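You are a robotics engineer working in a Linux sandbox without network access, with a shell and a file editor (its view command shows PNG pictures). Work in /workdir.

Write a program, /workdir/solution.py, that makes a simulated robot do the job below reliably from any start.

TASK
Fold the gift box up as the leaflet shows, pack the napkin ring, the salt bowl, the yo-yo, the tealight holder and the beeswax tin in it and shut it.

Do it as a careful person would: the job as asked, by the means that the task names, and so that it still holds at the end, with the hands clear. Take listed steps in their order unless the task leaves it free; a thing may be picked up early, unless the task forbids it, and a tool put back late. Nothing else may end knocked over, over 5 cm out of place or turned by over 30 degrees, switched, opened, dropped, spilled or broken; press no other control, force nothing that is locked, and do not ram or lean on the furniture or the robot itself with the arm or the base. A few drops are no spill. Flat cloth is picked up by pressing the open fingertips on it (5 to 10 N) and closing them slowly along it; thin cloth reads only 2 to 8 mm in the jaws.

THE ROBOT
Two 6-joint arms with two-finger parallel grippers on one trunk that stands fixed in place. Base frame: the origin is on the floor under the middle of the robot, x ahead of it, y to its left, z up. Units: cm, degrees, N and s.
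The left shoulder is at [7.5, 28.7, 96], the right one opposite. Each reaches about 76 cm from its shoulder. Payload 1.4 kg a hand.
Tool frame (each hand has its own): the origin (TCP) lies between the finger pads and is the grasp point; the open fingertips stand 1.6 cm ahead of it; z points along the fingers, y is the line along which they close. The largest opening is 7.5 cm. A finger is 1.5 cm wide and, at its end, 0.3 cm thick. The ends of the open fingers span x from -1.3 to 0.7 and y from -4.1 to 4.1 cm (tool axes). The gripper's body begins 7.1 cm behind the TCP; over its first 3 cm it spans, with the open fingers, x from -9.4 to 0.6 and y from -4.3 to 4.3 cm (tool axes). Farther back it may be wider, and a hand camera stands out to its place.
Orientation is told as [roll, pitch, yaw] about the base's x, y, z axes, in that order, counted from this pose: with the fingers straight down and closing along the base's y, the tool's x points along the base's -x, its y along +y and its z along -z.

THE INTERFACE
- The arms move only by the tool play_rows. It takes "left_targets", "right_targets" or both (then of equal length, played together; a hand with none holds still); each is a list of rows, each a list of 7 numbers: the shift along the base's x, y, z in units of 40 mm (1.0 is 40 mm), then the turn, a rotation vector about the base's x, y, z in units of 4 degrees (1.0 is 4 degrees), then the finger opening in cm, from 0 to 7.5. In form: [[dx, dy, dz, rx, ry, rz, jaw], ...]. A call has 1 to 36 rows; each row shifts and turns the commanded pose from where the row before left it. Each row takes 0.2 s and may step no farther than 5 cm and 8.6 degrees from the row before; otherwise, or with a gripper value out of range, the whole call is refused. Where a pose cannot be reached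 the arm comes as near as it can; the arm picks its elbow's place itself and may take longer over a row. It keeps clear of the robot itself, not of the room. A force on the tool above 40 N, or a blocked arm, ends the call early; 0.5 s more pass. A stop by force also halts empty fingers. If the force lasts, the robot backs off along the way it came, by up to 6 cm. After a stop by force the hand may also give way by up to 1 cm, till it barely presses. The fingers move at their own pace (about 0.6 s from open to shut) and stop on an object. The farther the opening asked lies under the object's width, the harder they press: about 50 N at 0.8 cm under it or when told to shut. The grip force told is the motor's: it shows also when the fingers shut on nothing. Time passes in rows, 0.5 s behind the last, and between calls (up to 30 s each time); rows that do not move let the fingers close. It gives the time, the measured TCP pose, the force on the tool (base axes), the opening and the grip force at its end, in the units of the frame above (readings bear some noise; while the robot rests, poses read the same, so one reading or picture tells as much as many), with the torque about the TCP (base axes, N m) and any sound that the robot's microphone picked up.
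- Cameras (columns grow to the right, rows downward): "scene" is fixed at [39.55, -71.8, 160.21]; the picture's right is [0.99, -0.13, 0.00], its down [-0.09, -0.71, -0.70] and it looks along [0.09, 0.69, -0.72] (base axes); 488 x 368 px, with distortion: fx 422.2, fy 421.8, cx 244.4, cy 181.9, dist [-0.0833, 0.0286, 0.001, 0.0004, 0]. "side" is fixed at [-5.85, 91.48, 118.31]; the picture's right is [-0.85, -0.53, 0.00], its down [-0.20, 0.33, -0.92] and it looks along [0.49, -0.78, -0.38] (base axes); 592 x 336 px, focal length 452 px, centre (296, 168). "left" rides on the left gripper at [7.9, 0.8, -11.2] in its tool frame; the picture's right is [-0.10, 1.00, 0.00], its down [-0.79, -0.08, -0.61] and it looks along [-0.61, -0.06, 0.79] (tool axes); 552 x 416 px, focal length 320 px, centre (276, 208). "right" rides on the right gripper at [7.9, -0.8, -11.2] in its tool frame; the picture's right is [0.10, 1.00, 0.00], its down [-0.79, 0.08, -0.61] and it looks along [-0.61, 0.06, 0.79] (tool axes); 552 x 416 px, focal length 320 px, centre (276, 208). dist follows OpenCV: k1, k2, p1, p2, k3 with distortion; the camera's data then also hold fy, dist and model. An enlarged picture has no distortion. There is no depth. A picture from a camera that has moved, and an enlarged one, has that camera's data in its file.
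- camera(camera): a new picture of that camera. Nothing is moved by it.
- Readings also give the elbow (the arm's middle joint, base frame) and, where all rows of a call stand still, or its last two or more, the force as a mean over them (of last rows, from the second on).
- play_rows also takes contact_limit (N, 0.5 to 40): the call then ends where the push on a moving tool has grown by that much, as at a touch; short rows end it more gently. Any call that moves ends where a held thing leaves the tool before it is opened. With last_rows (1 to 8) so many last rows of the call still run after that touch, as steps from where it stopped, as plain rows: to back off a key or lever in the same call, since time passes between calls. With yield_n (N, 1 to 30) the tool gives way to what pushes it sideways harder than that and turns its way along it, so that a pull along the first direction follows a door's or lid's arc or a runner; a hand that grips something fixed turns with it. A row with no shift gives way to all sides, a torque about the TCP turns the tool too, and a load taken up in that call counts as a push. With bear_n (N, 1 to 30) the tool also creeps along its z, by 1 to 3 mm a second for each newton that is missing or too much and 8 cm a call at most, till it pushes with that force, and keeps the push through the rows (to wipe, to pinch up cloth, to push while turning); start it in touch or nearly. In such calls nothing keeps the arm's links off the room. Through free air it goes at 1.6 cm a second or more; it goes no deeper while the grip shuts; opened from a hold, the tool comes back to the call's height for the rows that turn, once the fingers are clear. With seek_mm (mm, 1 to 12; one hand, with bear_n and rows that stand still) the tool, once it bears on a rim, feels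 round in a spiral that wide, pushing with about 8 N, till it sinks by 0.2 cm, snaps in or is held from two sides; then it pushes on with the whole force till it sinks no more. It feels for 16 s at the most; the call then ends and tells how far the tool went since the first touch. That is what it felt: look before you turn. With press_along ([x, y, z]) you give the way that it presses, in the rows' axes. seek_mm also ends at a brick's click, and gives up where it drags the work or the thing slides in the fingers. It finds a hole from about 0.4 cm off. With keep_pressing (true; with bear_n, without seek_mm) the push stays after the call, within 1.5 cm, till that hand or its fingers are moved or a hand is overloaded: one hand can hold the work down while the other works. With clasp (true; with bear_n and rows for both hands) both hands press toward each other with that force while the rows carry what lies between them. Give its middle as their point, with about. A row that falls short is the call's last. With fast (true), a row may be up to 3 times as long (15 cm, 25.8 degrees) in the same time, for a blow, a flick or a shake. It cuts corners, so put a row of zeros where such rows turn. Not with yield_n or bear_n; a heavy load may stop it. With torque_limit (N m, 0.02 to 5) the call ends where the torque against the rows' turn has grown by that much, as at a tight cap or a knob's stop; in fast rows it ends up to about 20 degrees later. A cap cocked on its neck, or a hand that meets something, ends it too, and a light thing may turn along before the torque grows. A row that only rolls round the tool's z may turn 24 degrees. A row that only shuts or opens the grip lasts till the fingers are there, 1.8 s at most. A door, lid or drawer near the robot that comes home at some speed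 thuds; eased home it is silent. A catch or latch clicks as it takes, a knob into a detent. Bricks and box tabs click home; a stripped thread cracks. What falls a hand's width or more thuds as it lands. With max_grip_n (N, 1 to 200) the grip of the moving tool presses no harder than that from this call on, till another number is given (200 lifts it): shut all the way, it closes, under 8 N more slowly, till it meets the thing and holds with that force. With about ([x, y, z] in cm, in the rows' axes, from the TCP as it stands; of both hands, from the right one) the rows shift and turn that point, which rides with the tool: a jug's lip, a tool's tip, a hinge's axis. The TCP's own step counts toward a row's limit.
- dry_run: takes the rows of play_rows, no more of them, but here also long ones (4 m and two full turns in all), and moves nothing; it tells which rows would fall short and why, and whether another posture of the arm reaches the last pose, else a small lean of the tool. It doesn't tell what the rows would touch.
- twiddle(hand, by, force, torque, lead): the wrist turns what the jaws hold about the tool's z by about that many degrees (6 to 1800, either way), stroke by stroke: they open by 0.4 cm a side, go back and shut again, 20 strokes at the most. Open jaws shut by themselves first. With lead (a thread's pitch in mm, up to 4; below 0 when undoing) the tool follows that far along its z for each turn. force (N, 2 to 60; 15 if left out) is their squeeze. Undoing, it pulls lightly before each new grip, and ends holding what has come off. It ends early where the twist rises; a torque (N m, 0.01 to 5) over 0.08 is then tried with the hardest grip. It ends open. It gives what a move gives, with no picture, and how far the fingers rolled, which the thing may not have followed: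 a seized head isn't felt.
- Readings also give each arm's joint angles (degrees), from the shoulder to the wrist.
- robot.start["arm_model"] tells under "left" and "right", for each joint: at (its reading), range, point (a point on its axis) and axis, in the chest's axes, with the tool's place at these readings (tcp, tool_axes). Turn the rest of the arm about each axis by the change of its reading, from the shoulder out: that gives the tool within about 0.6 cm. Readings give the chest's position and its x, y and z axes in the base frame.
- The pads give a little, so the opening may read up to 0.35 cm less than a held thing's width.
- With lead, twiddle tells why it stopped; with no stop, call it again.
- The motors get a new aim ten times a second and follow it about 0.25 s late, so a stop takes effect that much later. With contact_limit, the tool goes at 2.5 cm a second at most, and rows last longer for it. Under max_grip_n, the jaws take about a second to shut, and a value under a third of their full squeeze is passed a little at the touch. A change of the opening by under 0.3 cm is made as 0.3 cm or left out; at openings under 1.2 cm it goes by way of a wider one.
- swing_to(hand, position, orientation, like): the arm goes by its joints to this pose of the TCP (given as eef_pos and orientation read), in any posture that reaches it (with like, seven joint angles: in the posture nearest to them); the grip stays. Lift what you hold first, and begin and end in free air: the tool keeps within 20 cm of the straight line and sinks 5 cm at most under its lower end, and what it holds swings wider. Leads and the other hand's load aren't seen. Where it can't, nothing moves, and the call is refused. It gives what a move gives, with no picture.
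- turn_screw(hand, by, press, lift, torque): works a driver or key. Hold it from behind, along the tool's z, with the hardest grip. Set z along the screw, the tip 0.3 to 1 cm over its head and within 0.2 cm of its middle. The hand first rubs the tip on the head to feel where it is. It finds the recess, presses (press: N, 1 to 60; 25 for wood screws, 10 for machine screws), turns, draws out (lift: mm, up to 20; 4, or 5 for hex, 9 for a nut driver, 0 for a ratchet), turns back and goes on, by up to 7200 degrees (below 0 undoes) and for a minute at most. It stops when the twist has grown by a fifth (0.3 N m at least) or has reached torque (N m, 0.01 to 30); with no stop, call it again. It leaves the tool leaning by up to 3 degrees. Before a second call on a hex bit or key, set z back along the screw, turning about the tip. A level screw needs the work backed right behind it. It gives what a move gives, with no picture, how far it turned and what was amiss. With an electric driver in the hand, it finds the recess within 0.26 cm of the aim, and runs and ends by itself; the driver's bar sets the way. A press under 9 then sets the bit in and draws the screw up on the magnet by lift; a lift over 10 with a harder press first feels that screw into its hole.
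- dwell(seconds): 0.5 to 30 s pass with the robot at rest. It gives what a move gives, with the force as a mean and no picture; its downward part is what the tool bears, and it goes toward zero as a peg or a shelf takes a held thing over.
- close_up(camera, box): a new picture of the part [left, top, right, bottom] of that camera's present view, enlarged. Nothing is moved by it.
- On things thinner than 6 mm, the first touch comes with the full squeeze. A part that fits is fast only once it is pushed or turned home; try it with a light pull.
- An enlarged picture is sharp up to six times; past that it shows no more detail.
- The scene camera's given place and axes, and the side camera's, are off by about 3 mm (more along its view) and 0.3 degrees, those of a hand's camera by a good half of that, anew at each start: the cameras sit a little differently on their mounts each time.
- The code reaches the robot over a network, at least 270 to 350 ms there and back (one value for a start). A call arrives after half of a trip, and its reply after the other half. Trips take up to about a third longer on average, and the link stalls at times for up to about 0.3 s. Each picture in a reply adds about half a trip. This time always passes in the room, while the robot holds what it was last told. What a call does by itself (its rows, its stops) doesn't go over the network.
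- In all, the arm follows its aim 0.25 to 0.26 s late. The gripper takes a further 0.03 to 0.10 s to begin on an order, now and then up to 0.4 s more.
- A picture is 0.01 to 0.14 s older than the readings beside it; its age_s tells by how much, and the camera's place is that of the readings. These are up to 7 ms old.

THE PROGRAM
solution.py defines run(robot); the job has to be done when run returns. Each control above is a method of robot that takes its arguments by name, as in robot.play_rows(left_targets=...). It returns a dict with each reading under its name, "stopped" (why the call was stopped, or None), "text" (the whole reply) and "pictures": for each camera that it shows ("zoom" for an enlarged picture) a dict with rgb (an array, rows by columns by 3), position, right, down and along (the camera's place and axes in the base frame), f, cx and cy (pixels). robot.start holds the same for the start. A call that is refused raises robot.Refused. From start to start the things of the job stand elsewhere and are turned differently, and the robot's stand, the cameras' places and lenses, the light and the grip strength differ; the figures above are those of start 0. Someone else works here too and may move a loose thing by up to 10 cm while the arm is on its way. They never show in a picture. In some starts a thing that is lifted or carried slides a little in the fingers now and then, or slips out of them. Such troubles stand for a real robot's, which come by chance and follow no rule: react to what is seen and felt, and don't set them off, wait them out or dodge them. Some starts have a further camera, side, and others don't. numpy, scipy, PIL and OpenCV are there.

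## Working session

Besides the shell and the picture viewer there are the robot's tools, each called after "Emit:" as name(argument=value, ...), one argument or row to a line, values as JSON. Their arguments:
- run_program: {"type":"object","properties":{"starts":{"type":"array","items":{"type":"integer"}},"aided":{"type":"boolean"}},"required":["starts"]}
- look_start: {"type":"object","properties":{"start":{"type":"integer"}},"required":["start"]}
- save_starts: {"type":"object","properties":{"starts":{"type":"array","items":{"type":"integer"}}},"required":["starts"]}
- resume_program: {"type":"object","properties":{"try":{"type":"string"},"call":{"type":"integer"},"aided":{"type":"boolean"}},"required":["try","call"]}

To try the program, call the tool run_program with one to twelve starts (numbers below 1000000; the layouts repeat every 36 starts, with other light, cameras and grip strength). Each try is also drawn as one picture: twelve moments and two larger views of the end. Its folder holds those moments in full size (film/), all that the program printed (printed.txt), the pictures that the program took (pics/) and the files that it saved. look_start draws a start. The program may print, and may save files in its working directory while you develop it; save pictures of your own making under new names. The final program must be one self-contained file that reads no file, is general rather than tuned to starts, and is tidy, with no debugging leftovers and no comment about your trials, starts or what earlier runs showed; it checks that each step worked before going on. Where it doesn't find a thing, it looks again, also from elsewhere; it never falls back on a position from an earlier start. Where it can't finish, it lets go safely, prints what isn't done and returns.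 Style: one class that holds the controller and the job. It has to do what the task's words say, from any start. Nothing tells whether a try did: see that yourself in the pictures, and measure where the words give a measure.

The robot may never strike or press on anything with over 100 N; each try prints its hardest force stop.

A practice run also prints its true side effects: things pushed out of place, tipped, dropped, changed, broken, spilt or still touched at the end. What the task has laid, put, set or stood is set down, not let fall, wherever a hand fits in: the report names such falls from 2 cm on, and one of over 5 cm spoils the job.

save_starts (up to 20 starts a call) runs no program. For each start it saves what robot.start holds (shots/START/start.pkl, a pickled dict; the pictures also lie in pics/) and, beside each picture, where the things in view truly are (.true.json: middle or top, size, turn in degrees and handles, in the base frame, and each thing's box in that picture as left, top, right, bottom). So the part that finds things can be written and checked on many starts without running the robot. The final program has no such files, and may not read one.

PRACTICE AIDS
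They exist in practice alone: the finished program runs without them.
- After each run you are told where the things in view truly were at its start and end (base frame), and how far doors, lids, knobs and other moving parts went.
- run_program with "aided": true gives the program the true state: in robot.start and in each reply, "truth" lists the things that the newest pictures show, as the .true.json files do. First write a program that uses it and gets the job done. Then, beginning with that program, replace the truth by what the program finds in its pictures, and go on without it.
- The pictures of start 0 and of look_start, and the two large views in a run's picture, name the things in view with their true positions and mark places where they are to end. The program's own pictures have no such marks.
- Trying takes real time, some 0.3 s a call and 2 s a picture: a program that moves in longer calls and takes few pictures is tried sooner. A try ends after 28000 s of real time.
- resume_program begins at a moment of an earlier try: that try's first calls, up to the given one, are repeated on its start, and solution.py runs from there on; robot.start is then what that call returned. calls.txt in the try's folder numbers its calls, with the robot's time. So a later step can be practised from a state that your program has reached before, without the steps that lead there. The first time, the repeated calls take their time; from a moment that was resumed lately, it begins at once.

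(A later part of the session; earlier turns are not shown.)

```bash
cd /workdir; wc -l src/*; cat src/1_geometry.py src/2_pictures.py
```

```text
  368 src/1_geometry.py
  235 src/2_pictures.py
  302 src/3_control.py
  252 src/4_seeing.py
  129 src/5_gifts.py
  304 src/6_tray.py
  222 src/7_lid.py
   43 src/8_job.py
    4 src/9_run.py
 1859 total
"""Folds the gift box up from its flat blank, packs the five gifts in it and shuts it.

Lengths are in cm, angles in degrees, forces in N; poses are 4 x 4 matrices. The box frame lies
under the middle of the box's floor, with y toward the lid and z up.
"""
import contextlib
import itertools
import re
from types import SimpleNamespace

import cv2
import numpy as np
from scipy import ndimage
from scipy.optimize import least_squares, linear_sum_assignment
from scipy.spatial import cKDTree
from scipy.spatial.transform import Rotation


# ---------------------------------------------------------------------------------- geometry

def sin(deg):
    return np.sin(np.radians(deg))


def cos(deg):
    return np.cos(np.radians(deg))


def atan2(y, x):
    return np.degrees(np.arctan2(y, x))


def norm(v):
    return np.linalg.norm(v, axis=-1)


def unit(v):
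    return np.asarray(v, float) / (norm(v)[..., None] + 1e-12)


def spin(axis, deg):
    """Rotation about coordinate axis 0, 1 or 2; deg may be an array."""
    i, j = (axis + 1) % 3, (axis + 2) % 3
    R = np.zeros(np.shape(deg) + (3, 3))
    R[..., axis, axis] = 1
    R[..., i, i] = R[..., j, j] = cos(deg)
    R[..., j, i] = sin(deg)
    R[..., i, j] = -R[..., j, i]
    return R


def rx(deg):
    return spin(0, deg)


def ry(deg):
    return spin(1, deg)


def rz(deg):
    return spin(2, deg)


def from_vector(deg):
    return Rotation.from_rotvec(np.radians(deg)).as_matrix()


def to_vector(R):
    return np.degrees(Rotation.from_matrix(R).as_rotvec())


def pose(R=np.eye(3), p=(0, 0, 0)):
    M = np.zeros(np.broadcast_shapes(np.shape(R)[:-2], np.shape(p)[:-1]) + (4, 4))
    M[..., :3, :3], M[..., :3, 3], M[..., 3, 3] = R, p, 1
    return M


def inv(M):
    return np.linalg.inv(M)


def apply(M, points):
    return (M[..., :3, :3] @ np.asarray(points, float)[..., None])[..., 0] + M[..., :3, 3]


def nudge(x):
    """The pose given by a shift and a rotation vector."""
    return pose(from_vector(x[3:6]), x[:3])


def offset(M):
    """The shift and the rotation vector of a pose."""
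    return np.concatenate([M[..., :3, 3], to_vector(M[..., :3, :3])], -1)


def yaw_of(M):
    return atan2(M[1, 0], M[0, 0])


def axes(z, y):
    """The rotation with this z axis and a y axis as near as can be to the given one."""
    z = unit(z)
    x = unit(np.cross(y, z))
    return np.stack([x, np.cross(z, x), z], -1)


def pointing(azimuth, dip, roll):
    """Fingers toward the azimuth and dip below level; at roll 0 the hand's camera is on top."""
    return rz(azimuth) @ ry(dip) @ rx(roll) @ axes((1, 0, 0), (0, -1, 0))


def upright(flip, roll=0, pitch=0):
    """Fingers down and closing along x, then pitched about x and rolled about y."""
    return ry(roll) @ rx(pitch) @ axes((0, 0, -1), (flip, 0, 0))


def facing(hand, roll=0):
    """Fingers closing along x and slanting toward the other hand, so that both fit side by side."""
    return upright(SIGN[hand], roll, -30 * SIGN[hand])


def segment_gap(a, b, c, d):
    """Distance between the segments ab and cd."""
    u, v, w = b - a, d - c, a - c
    uu, uv, vv, uw, vw = ((p * q).sum(-1) for p, q in ((u, u), (u, v), (v, v), (u, w), (v, w)))
    s = np.clip((uv * vw - vv * uw) / (uu * vv - uv * uv + 1e-9), 0, 1)
    t = np.clip((uv * s + vw) / (vv + 1e-9), 0, 1)
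    s = np.clip((uv * t - uw) / (uu + 1e-9), 0, 1)
    return norm(w + s[..., None] * u - t[..., None] * v)


# ---------------------------------------------------------------------------------- the arms

HANDS = ('left', 'right')
OTHER = {'left': 'right', 'right': 'left'}
SIGN = {'left': 1, 'right': -1}
SHOULDER = {hand: np.array((5.99, 30 * g, 96)) for hand, g in SIGN.items()}
TABLE = 74.0
TIP = 1.35                                   # where the fingertips touch, ahead of the TCP
FINGERS_DOWN = np.diag([-1.0, 1, -1])
LOWEST = np.array([-148, -88, 22, -88, 2, -118.0])
HIGHEST = np.array([173, 118, 175, 88, 178, 118.0])
STIFFNESS = np.array([80, 80, 80, 10, 10, 10.0])                 # N m per radian
FRICTION_LAG = np.array([0.17, 0.36, 0.27, 0.21, 0.24, 0.24])    # how far each joint trails
MOUNT = {hand: pose(axes((-0.61, -0.06 * g, 0.791), (-0.787, -0.077 * g, -0.612)),
                    (7.9, 0.8 * g, -11.25)) for hand, g in SIGN.items()}
# Calibration of one arm: 6 joint offsets, 4 sags under gravity, shoulder pose, camera mount.
USUAL_ERROR = np.r_[np.zeros(6), 0.06, 0.05, 0.45, 1.0, 0, 0, -0.2, 0, -1.3, 0, np.zeros(6)]
ERROR_SPREAD = np.r_[0.6, 1, 1, 2.5, 1.5, 3, 0.04, 0.1, 0.3, 0.4, 1, 0.5, 0.5, 0.2, 0.6, 0.2,
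                     0.17, 0.17, 0.22, 0.17, 0.17, 0.17]
# Capsules round an arm: link, the two ends, radius. The last four are the fingers' edges.
CAPSULES = [(1, (0, 0, 0), (0, 0.4, 28.2), 7.4), (2, (0, 0, 6.6), (25.9, 0, 7.5), 3.7),
            (3, (-1, 0, 2), (7.3, 0, 7), 3.2), (3, (0.9, -1.1, 0.5), (0.9, 1.1, 0.5), 4.0),
            (6, (-4.5, 0, -16.8), (-4.5, 0, -13), 2.6), (6, (-1.2, 0, -13.8), (9.5, 0, -11.2), 0.6),
            (6, (-0.5, -4.8, -9), (-0.5, 4.8, -9), 0.5), (6, (-9, -4.6, -8.6), (-9, 4.6, -8.6), 0.3)]
CAPSULES += [(6, (0, 0, 1), (x, 2.3 * g, -5.8), 0.2) for g in (1, -1) for x in (0.6, -9)]
BASE_PLATE = np.array([list(itertools.product((x, x + 5), (y, y + 6), (79, 87)))
                       for x in (2, 7, 12) for y in range(-42, 42, 6)])
CAPSULE_LINK, CAPSULE_A, CAPSULE_B, RADIUS = map(np.array, zip(*CAPSULES))


def links(hand, q):
    """Poses of the six links and of the tool at the joint angles q."""
    g = SIGN[hand]
    q = np.moveaxis(np.asarray(q, float), -1, 0)
    chain = [pose(rz(-g * q[0]), SHOULDER[hand])]
    for R, p in ((ry(q[1]), (2, 0, 0)), (ry(q[2] - 90), (0, 0, 26.4)), (ry(q[3]), (24.5, 0, 6)),
                 (rz(g * (q[4] - 90)), (7.4, 0, 0)), (rx(-g * q[5]), (0, 0, 0)),
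                 (ry(90), (16.62, 0, -4.4))):
        chain.append(chain[-1] @ pose(R, p))
    return np.stack(chain, -3)


def tool(hand, q):
    return links(hand, q)[..., 6, :, :]


def joint_axes(hand, chain):
    g = SIGN[hand]
    local = np.array([(0, 0, -g), (0, 1, 0), (0, 1, 0), (0, 1, 0), (0, 0, g), (-g, 0, 0)], float)
    return (chain[..., :6, :3, :3] @ local[..., None])[..., 0]


def joints(hand, M):
    """Joint angles for a tool pose, and their least margin to a limit (below 0: out of reach)."""
    g = SIGN[hand]
    upper, fore = 26.4, np.hypot(24.5, 6)
    x, y, z = np.moveaxis(apply(M, (-4.4, 0, -16.62)) - SHOULDER[hand], -1, 0)
    turn = atan2(y, x)
    R = rz(-turn) @ M[..., :3, :3] @ ry(-90)
    swing = np.degrees(np.arcsin(np.clip(R[..., 1, 0], -1, 1)))
    dip = (atan2(-R[..., 2, 0], R[..., 0, 0]) + 90) % 360 - 90
    R = rz(-swing) @ ry(-dip) @ R
    out, up = np.hypot(x, y) - 2 - 7.4 * cos(dip), z + 7.4 * sin(dip)
    reach = np.hypot(out, up)
    bend = np.degrees(np.arccos(np.clip((reach**2 - upper**2 - fore**2) / (2 * upper * fore), -1, 1)))
    lift = atan2(out, up) - atan2(fore * sin(bend), upper + fore * cos(bend))
    elbow = bend + atan2(6, 24.5)
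    q = np.stack([-g * turn, lift, elbow, dip - lift - elbow + 90, 90 + g * swing,
                  -g * atan2(R[..., 2, 1], R[..., 1, 1])], -1)
    beyond = np.maximum(reach - upper - fore, 0)
    return q, np.minimum(q - LOWEST, HIGHEST - q).min(-1) - 8 * beyond


def bearing(hand, q, at, push):
    """The angles to command for the soft joints to stay at q while the point at pushes."""
    chain = links(hand, q)
    levers = np.cross(joint_axes(hand, chain), at[..., None, :] - chain[..., :6, :3, 3]) / 100
    return q + np.degrees((levers @ push[..., None])[..., 0] / STIFFNESS)


def true_tool(hand, q, error):
    """Where the tool really is when the motors read q, given the arm's calibration."""
    chain = links(hand, q)
    weights = np.array([1.3, 0.85, 0.5, 0.4, 0.8]) * 0.0981
    middles = apply(chain[..., 1:6, :, :], [(0, 0, 13), (12, 0, 5), (6, 0, 5), (0, 0, 0), (6, 0, 0)])
    turn = joint_axes(hand, chain)
    bent = q + error[:6]
    for j in range(1, 5):
        lever = ((middles - chain[..., j, None, :3, 3]) * weights[:, None])[..., j - 1:, :].sum(-2)
        bent[..., j] += error[5 + j] * np.cross(lever, turn[..., j, :])[..., 2]
    return pose(p=SHOULDER[hand]) @ nudge(error[10:16]) @ pose(p=-SHOULDER[hand]) @ tool(hand, bent)


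def true_camera(hand, q, error):
    return true_tool(hand, q, error) @ MOUNT[hand] @ nudge(error[16:])


def capsules(hand, q, width):
    """The two ends of each of the arm's capsules."""
    chain = links(hand, q)[..., CAPSULE_LINK, :, :]
    spread = np.outer([0] * 8 + [1, 1, -1, -1], (0, width / 2, 0))
    return apply(chain, CAPSULE_A + spread), apply(chain, CAPSULE_B + spread)


def body_gap(hand, a, b):
    """Clearance of an arm's capsules from the robot's body, and of its wrist from the shoulder's axis."""
    points = np.linspace(a[..., 2:, :], b[..., 2:, :], 9)
    beyond = np.stack([points[..., 0] - 16.3, abs(points[..., 2] - 82.85) - 3.45], -1)
    plate = (norm(np.maximum(beyond, 0)) + np.minimum(beyond.max(-1), 0)).min(0) - RADIUS[2:]
    mast = segment_gap(a, b, np.array((1.8, 0, 86)), np.array((1.8, 0, 150))) - RADIUS - 2
    pedestal = segment_gap(a, b, SHOULDER[hand] - (0, 0, 10), SHOULDER[hand]) - RADIUS - 5.7
    upper = segment_gap(a, b, a[..., :1, :], b[..., :1, :]) - RADIUS - 4.8
    overhead = norm((a - SHOULDER[hand])[..., 3:4, :2]) - 6
    return np.concatenate([plate, mast[..., 1:], pedestal[..., 2:], upper[..., 3:], overhead], -1).min(-1)


def hand_gap(hand, M, width, points):
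    """Clearance of the fingers, the gripper's body and its camera from a cloud of points."""
    local = (points - M[..., None, :3, 3]) @ M[..., :3, :3]
    x, y, z = np.moveaxis(local, -1, 0)
    back, out = TIP - z, abs(y) - width / 2
    finger = np.max([-out, 0.96 * (out - 0.3 - 0.27 * back), x - 0.6,
                     -0.77 * (x + 0.6 + 0.84 * back), -back, back - 8.7], 0)
    body = np.max([x - 0.6, -9.4 - x, abs(y) - 5.3, z + 7.1, -10.2 - z], 0)
    camera = norm(local - MOUNT[hand][:3, 3]) - 2
    return np.min([finger, body, camera], 0).min(-1)


# ----------------------------------------------------------------------------------- the box

THICKNESS = 0.3
WALL = 4.88
STANDING = 55                                # a side that has come up this far can be handled
FLANK = {-1: 'left', 1: 'right'}
END = {-1: 'front', 1: 'back'}


def cut_panels():
    """For each panel: its parent, its hinge (a point, the axis, the way it folds), its outline."""
    def mirrored(*half):
        return list(half) + [(-x, y) for x, y in half[::-1]]

    panels = {
        'floor': (None, None, mirrored((9.15, -9.65), (9.15, 9.65))),
        'front': ('floor', (0, -9.65, 0, -1), mirrored((9.25, -14.57), (9.25, -9.65))),
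        'top': ('front', (0, -14.57, 0, -1), mirrored((8.86, -15.24), (8.86, -14.57))),
        'inner': ('top', (0, -15.24, 0, -1), mirrored((8.58, -19.83), (8.86, -15.24))),
        'back': ('floor', (0, 9.65, 0, 1), mirrored((9.14, 9.65), (9.14, 14.55))),
        'lid': ('back', (0, 14.55, 0, 1), mirrored((8.74, 14.55), (8.74, 32.9))),
        'flap': ('lid', (0, 32.9, 0, 1), mirrored((8.22, 32.9), (7.04, 36.97)))}
    for g, flank in FLANK.items():
        for name, parent, hinge, outline in (
                ('side', 'floor', (9.15 * g, 0, 1, -g),
                 [(9.15, -9.33), (14.03, -9.33), (14.03, 9.33), (9.15, 9.33)]),
                ('front ear', f'{flank} side', (0, -9.33, 0, -1),
                 [(9.46, -9.33), (9.46, -15.21), (12.83, -15.21), (13.84, -13.19), (13.84, -9.33)]),
                ('back ear', f'{flank} side', (0, 9.33, 0, 1),
                 [(13.84, 9.33), (13.84, 13.02), (12.84, 15.04), (9.45, 15.04), (9.45, 9.33)]),
                ('wing', 'lid', (8.7 * g, 0, 1, -g),
                 [(8.74, 15.18), (9.97, 15.64), (11.19, 16.83), (12.79, 19.66), (12.79, 30.66),
                  (8.74, 32.24)]),
                ('tab', 'inner', (0, 0, 0, 1),
                 [(3.3, -19.83), (3.5, -20.12), (6.5, -20.12), (6.7, -19.83)])):
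            panels[f'{flank} {name}'] = (parent, hinge, [(g * x, y) for x, y in outline])
    return panels


def sample_panels():
    """Rows of (panel, x, y, ...) for the panels' corners, their edges (with direction), their faces."""
    corners, edges, faces = [], [], []
    for k, (_, _, outline) in enumerate(PANELS.values()):
        outline = np.array(outline, np.float32)
        corners += [(k, x, y, z) for x, y in outline for z in (0, THICKNESS)]
        for a, b in zip(outline, np.roll(outline, -1, 0)):
            count = int(norm(b - a) / 0.45)
            edges += [(k, *(a + (i + 0.5) / count * (b - a)), 0, *unit(b - a), 0) for i in range(count)]
        spans = [np.linspace(lo, hi, int((hi - lo) / 1.5) + 2)
                 for lo, hi in zip(outline.min(0), outline.max(0))]
        faces += [(k, x, y, THICKNESS / 2) for x, y in itertools.product(*spans)
                  if cv2.pointPolygonTest(outline, (float(x), float(y)), True) > -0.5]
    return [(np.array(rows)[:, 0].astype(int), np.array(rows)[:, 1:]) for rows in (corners, edges, faces)]


PANELS = cut_panels()
TRAY = {name: 90 for name in PANELS if name.endswith(('side', 'ear', 'front', 'top', 'inner'))}
INDEX = {name: k for k, name in enumerate(PANELS)}
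(CORNER_PANEL, CORNERS), (EDGE_PANEL, EDGES), (FACE_PANEL, FACES) = sample_panels()


def panel_poses(folds):
    """For each panel, the pose that takes it from the flat blank to its folded place."""
    poses = [np.eye(4)]
    for name, (parent, (x, y, axis, way), _) in list(PANELS.items())[1:]:
        R, pivot = spin(axis, way * folds.get(name, 0)), np.array((x, y, THICKNESS / 2))
        poses.append(poses[INDEX[parent]] @ pose(R, pivot - R @ pivot))
    return np.array(poses)


def on_table(x, y, yaw=0):
    return pose(rz(yaw), (x, y, TABLE))


def station(x, y, yaw, tilt=0):
    """The pose of the tray when it rests on its front edge, with that edge's middle at x, y."""
    return on_table(x, y, yaw) @ pose(rx(tilt)) @ pose(p=(0, 9.8, 0))


def box_points(box, folds):
    return apply(box @ panel_poses(folds)[FACE_PANEL], FACES)


# --------------------------------------------------------------------------------- the gifts

def turned(*profile):
    return np.array([(r * cos(a), r * sin(a), z) for r, z in profile for a in range(0, 360, 20)])


# For each gift, in the order of packing: its width, the hull of what shows against the table, its
# looks and how much they vary. Looks are the logs of red over green, of green over blue and of
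# green, all taken against the table's colour, and the area covered.
GIFTS = {
    'napkin ring': dict(width=4.5, hull=turned((2.1, 0), (2.3, 1.2), (2.1, 2.4)),
                        looks=(0.38, 0.35, -0.13, 23), vary=(0.09, 0.08, 0.2, 9)),
    'tealight holder': dict(width=5.4, square=True,
                            hull=np.array(list(itertools.product((-2.7, 2.7), (-2.7, 2.7), (0, 2.4)))),
                            looks=(0.04, 0.13, 0.55, 41), vary=(0.05, 0.1, 0.18, 6)),
    'salt bowl': dict(width=5.25, hull=turned((1.9, 0), (2.55, 1.2), (2.65, 2.3)),
                      looks=(0.2, 0.4, 0.1, 33), vary=(0.05, 0.08, 0.2, 6)),
    'yo-yo': dict(width=5.2, hull=turned((2.1, 0), (2.6, 0.4), (2.6, 2), (2.1, 2.4)),
                  looks=(0.65, 0.18, -0.08, 31), vary=(0.14, 0.08, 0.2, 7)),
    'beeswax tin': dict(width=5.0, hull=turned((2.45, 2)),
                        looks=(0.03, 0.45, 0.7, 21), vary=(0.07, 0.33, 0.25, 5))}


def unlikeness(looks, name):
    """Under about 3 where a thing of these looks may be this gift."""
    return norm((looks - GIFTS[name]['looks']) / GIFTS[name]['vary'])

# ---------------------------------------------------------------------------------- pictures
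# A view is a dict: rgb, the camera's pose and lens, clear (pixels that no arm hides) and card
# (how card-like each pixel is, 0 to 1).

CELL = 0.5                                   # the table is mapped on a grid of this pitch
GRID = np.stack(np.meshgrid(np.arange(0, 95, CELL), np.arange(-65, 95, CELL), indexing='ij'), -1)
ON_TABLE = (3, 3, 0.2, 0.4, 0.4, 8)          # how far the pose of a box that lies flat may be off
HAND_LENS = dict(rgb=np.zeros((416, 552)), f=320, centre=(276, 208))


def pixels(view, points):
    """Where points, given in the camera's own axes, lie in its picture."""
    return points[..., :2] / np.maximum(points[..., 2:], 1) * view['f'] + view['centre']


def sample(image, uv):
    return cv2.remap(image, uv.astype(np.float32), None, cv2.INTER_LINEAR)


def from_above(view, image, height=0.0):
    """An image laid onto the grid at this height over the table, and which cells it shows."""
    points = apply(inv(view['pose']), np.insert(GRID, 2, TABLE + height, -1))
    uv = pixels(view, points)
    shown = (sample(view['clear'], uv) > 0.99) & (points[..., 2] > 1)
    return sample(image.astype(np.float32), uv), shown


def draw(view, solids):
    """The silhouette of convex solids, each given by its corners in the camera's axes."""
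    mask = np.zeros(view['rgb'].shape[:2], np.uint8)
    for corners in solids:
        hull = cv2.convexHull(np.round(pixels(view, corners) * 16).astype(np.int32))
        cv2.fillConvexPoly(mask, hull, 1, cv2.LINE_8, 4)
    return mask


def draw_box(view, poses):
    corners = apply((inv(view['pose']) @ poses)[CORNER_PANEL], CORNERS)
    return draw(view, [corners[CORNER_PANEL == k] for k in range(len(PANELS))])


def grown(mask, radius):
    disc = cv2.getStructuringElement(cv2.MORPH_ELLIPSE, (2 * radius + 1,) * 2)
    return cv2.dilate(mask.astype(np.uint8), disc) > 0


def climb(score, x, steps, scales):
    """Pattern search: step each parameter up and down, ever more finely, while the score grows."""
    best = score(x)
    for scale in scales:
        better = True
        while better:
            better = False
            for i, way in itertools.product(np.flatnonzero(steps), (1, -1)):
                trial = x.copy()
                trial[i] += way * scale * steps[i]
                value = score(trial)
                if value > best:
                    best, x, better = value, trial, True
    return x


def match_outline(view, poses, reach):
    """Looks across the model's outline for the card's true edge, up to reach pixels away.

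    Gives the edge points for which one was found (panel, place on the panel, normal in the picture,
    place found in the picture) and the panels of all that were looked for.
    """
    to_camera = (inv(view['pose']) @ poses)[EDGE_PANEL]
    low, high = EDGES[:, :3], EDGES[:, :3] + (0, 0, THICKNESS)
    uv_low, uv_high, ahead = (pixels(view, apply(to_camera, p))
                              for p in (low, high, low + 0.01 * EDGES[:, 3:]))
    normal = unit(ahead - uv_low) @ ((0, 1), (-1, 0))
    normal = np.vstack([normal, -normal])
    both = np.tile(np.arange(len(EDGES)), 2)
    upper = ((uv_high - uv_low)[both] * normal).sum(1, keepdims=True) > 0
    local, uv = np.where(upper, high[both], low[both]), np.where(upper, uv_high[both], uv_low[both])

    def across(image, steps):
        return sample(image, uv[:, None] + np.asarray(steps)[:, None] * normal[:, None])

    covered = across(draw_box(view, poses).astype(np.float32), (-3, 2, 4, 7))
    outer = ((covered[:, 0] > 0.5) & (covered[:, 1:].max(1) < 0.3)
             & (across(view['clear'], (-reach - 2, 0, reach + 2)).min(1) > 0.99))
    steps = np.arange(-reach - 2.5, reach + 2.6, 0.5)
    colour, card = across(view['rgb'], steps), across(view['card'], steps)
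    slope = norm(colour[:, 2:-6] - colour[:, 6:-2])
    fall, steps = card[:, :-8] - card[:, 8:], steps[4:-4]
    k = 1 + np.argmax((slope * fall * (1 - 0.4 * abs(steps) / reach))[:, 1:-1], 1)
    rows = np.arange(len(k))
    a, b, c = (slope[rows, k + i] for i in (-1, 0, 1))
    shift = steps[k] + 0.5 * np.clip(0.5 * (a - c) / np.minimum(a - 2 * b + c, -1e-6), -1, 1)
    found = outer & (fall[rows, k] > 0.3)
    panels = EDGE_PANEL[both]
    return [v[found] for v in (panels, local, normal, uv + shift[:, None] * normal)], panels[outer]


def fit_box(views, box, folds, spread, free=()):
    """Fits the box's pose and the free folds to the card seen in the views.

    spread tells how far the pose may be off (shifts and turns); free maps a fold to its possible
    range. Gives the pose and its weights, the folds, the share of the outline that fits, and the
    panels whose outline doesn't.
    """
    free = dict(free)
    start = np.r_[np.zeros(6), [folds.get(name, 0) for name in free]]
    spread = np.r_[spread, np.full(len(free), 30)]
    steps = np.r_[1, 1, 0, 0, 0, 2.5, np.full(len(free), 5)]
    bounds = np.transpose([(-np.inf, np.inf)] * 6 + list(free.values())) + [[-7], [7]]
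    weights = [(view['card'] - 0.5) * view['clear'] for view in views]

    def model(x):
        return box @ nudge(x) @ panel_poses({**folds, **dict(zip(free, x[6:]))})

    def cover(x):
        poses = model(x)
        inside = sum(w[draw_box(view, poses) > 0].sum() for view, w in zip(views, weights))
        return inside - 10 * np.sum(((x - start) / spread) ** 2)

    def misfit(x, matches, reach):
        poses, gaps = model(x), []
        for view, (panel, local, normal, uv) in zip(views, matches):
            points = apply((inv(view['pose']) @ poses)[panel], local)
            gaps.append(((pixels(view, points) - uv) * normal).sum(1))
        gaps = np.concatenate(gaps) * 4 / reach
        return reach * np.r_[np.sign(gaps) * np.sqrt(np.log1p(gaps**2)) / 4, (x - start) / spread]

    def refine(x):
        x = np.clip(climb(cover, x, steps, (1, 0.5, 0.25)), bounds[0] + 1, bounds[1] - 1)
        for reach in (10, 6, 3, 2):
            matches, sought = zip(*(match_outline(view, model(x), reach) for view in views))
            result = least_squares(misfit, x, bounds=bounds, x_scale='jac', max_nfev=15, args=(matches, reach))
            x = result.x
        fitting = np.concatenate([match[0] for match in matches])[abs(result.fun[:-len(x)]) < 1.2]
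        fitting, sought = (np.bincount(v, minlength=len(PANELS)) for v in (fitting, np.concatenate(sought)))
        return SimpleNamespace(
            box=box @ nudge(x), folds=dict(zip(free, x[6:])), cover=cover(x),
            share=fitting.sum() / max(sought.sum(), 60),
            weight=np.linalg.cholesky((result.jac.T @ result.jac)[:6, :6] / max(fitting.sum(), 100)).T,
            amiss=[name for name, k in INDEX.items() if k and sought[k] > 3 * fitting[k] + 9])

    # A panel can throw nearly the same silhouette at two angles, so the runners-up are refined too.
    best, rivals = climb(cover, start, steps * (np.arange(len(start)) < 6), (2, 1, 0.5)), []
    for i, (least, most) in enumerate(free.values(), 6):
        trials = np.array([np.r_[best[:i], angle, best[i + 1:]] for angle in np.arange(least, most + 1, 5)])
        scores = np.array([cover(x) for x in trials])
        best, *others = sorted(trials[scores == ndimage.maximum_filter(scores, 3)], key=cover, reverse=True)
        rivals += others[:1]
    return max(map(refine, [best, *rivals]), key=lambda fit: fit.share + fit.cover / 9000)


def table_and_card(view):
    """The colours of the table and of the card, from a view that shows both."""
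    colours, shown = from_above(view, view['rgb'])
    colours = colours[shown & (abs(GRID - (45, 12)) < (15, 43)).all(-1)]
    if len(colours) < 500:
        return None
    table = np.median(colours[colours[:, 0] <= np.percentile(colours[:, 0], 15)], 0)
    warmth = colours[:, 0] - colours[:, 2] * table[0] / table[2]
    card = np.median(colours[warmth >= np.percentile(warmth, 90)], 0)
    for _ in range(3):
        darker = norm(colours - table) < norm(colours - card)
        if darker.all() or not darker.any():
            return None
        table, card = np.median(colours[darker], 0), np.median(colours[~darker], 0)
    return (table, card) if card[0] - card[2] * table[0] / table[2] > 15 else None


def search_box(views, folds, yaws):
    """The place on the table, and the one of these turns, at which the box's plan best matches the card in the views."""
    plans = [from_above(view, view['card'] - 0.5, THICKNESS) for view in views]
    evidence = sum(card * shown for card, shown in plans) / np.maximum(sum(s for _, s in plans), 1)
    evidence = np.pad(cv2.blur(evidence.astype(np.float32), (3, 3))[::2, ::2], 42)
    corners, found = apply(panel_poses(folds)[CORNER_PANEL], CORNERS), []
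    for yaw in yaws:
        cells = np.round(((corners @ rz(yaw).T)[:, 1::-1] / (2 * CELL) + 42) * 16).astype(np.int32)
        plan = np.zeros((85, 85), np.uint8)
        for k in range(len(PANELS)):
            cv2.fillConvexPoly(plan, cv2.convexHull(cells[CORNER_PANEL == k]), 1, cv2.LINE_8, 4)
        pattern = (2.0 * plan - grown(plan, 4)).astype(np.float32)
        _, score, _, (j, i) = cv2.minMaxLoc(cv2.matchTemplate(evidence, pattern, cv2.TM_CCORR))
        found.append((score, *GRID[2 * i, 2 * j], yaw))
    return on_table(*max(found)[1:])


def not_table(view):
    """For each pixel, 0 to 1: how surely it is warmer or brighter than the table."""
    brightness = (view['rgb'][..., 0] - view['table'][0]) / (view['tan'][0] - view['table'][0])
    return np.maximum(view['card'], np.clip(4 * brightness - 2.1, 0, 1))


def near_edge(views, ignored):
    """The x at which the table begins: it is bluer than the floor beside it."""
    steps = []
    for view, mask in zip(views, ignored):
        plan, shown = from_above({**view, 'clear': view['clear'] * ~mask}, np.log(view['rgb'] + 1))
        tint = np.where(shown, plan[..., 1] - plan[..., 2], np.nan)
        steps.append(np.roll(tint, 2, 0) - np.roll(tint, -2, 0))
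    steps, xs = np.clip(np.hstack(steps), -0.08, 0.08), GRID[:, 0, 0]
    contrast = np.nansum(steps, 1) / (np.isfinite(steps).sum(1) + 20) * (abs(xs - 28) < 15)
    return xs[np.argmax(ndimage.gaussian_filter(contrast, 1))]


def spot_things(view, ignored):
    """The places and looks of gift-sized things that stand on the table, outside ignored pixels."""
    things, shown = from_above(view, not_table(view) * ~ignored, 1.4)
    colours = from_above(view, view['rgb'], 1.4)[0]
    things = (things > 0.5) & shown
    green = np.diff(np.log((colours + 1) / view['table']), 2)[..., 0] < -0.2
    gaps = ndimage.label(~things)[0]
    depth = CELL * ndimage.distance_transform_edt(things | (np.bincount(gaps.ravel())[gaps] < 50))
    depth = ndimage.gaussian_filter(depth, 0.8) * (abs(GRID - (46, 5)) < (32, 60)).all(-1)
    found = []
    for i, j in np.argwhere((depth == ndimage.maximum_filter(depth, 11)) & (abs(depth - 2.4) < 1)):
        away = norm(GRID - GRID[i, j])
        around = (abs(away - 5) < 0.7) & shown
        if shown[away < 3.6].all() and around.any() and (things | green)[around].mean() < 0.35:
            colour = np.log(colours[things & (away < 2.6)].mean(0) / view['table'])
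            area = np.sum(things & (away < 4.2)) * CELL**2
            found.append((GRID[i, j], np.r_[-np.diff(colour), colour[1], area]))
    return found


def fit_gift(view, ignored, name, near):
    """The pose of a gift that stands near this place, from its silhouette."""
    weight = (not_table(view) - 0.5) * view['clear'] * ~ignored

    def cover(x):
        return weight[draw(view, [apply(inv(view['pose']) @ on_table(*x), GIFTS[name]['hull'])]) > 0].sum()

    square = 'square' in GIFTS[name]
    x = max((np.r_[near, yaw] for yaw in range(0, 90, 10 if square else 90)), key=cover)
    return on_table(*climb(cover, x, np.array((1, 1, 12 * square)), (0.5, 0.2, 0.07)))
```

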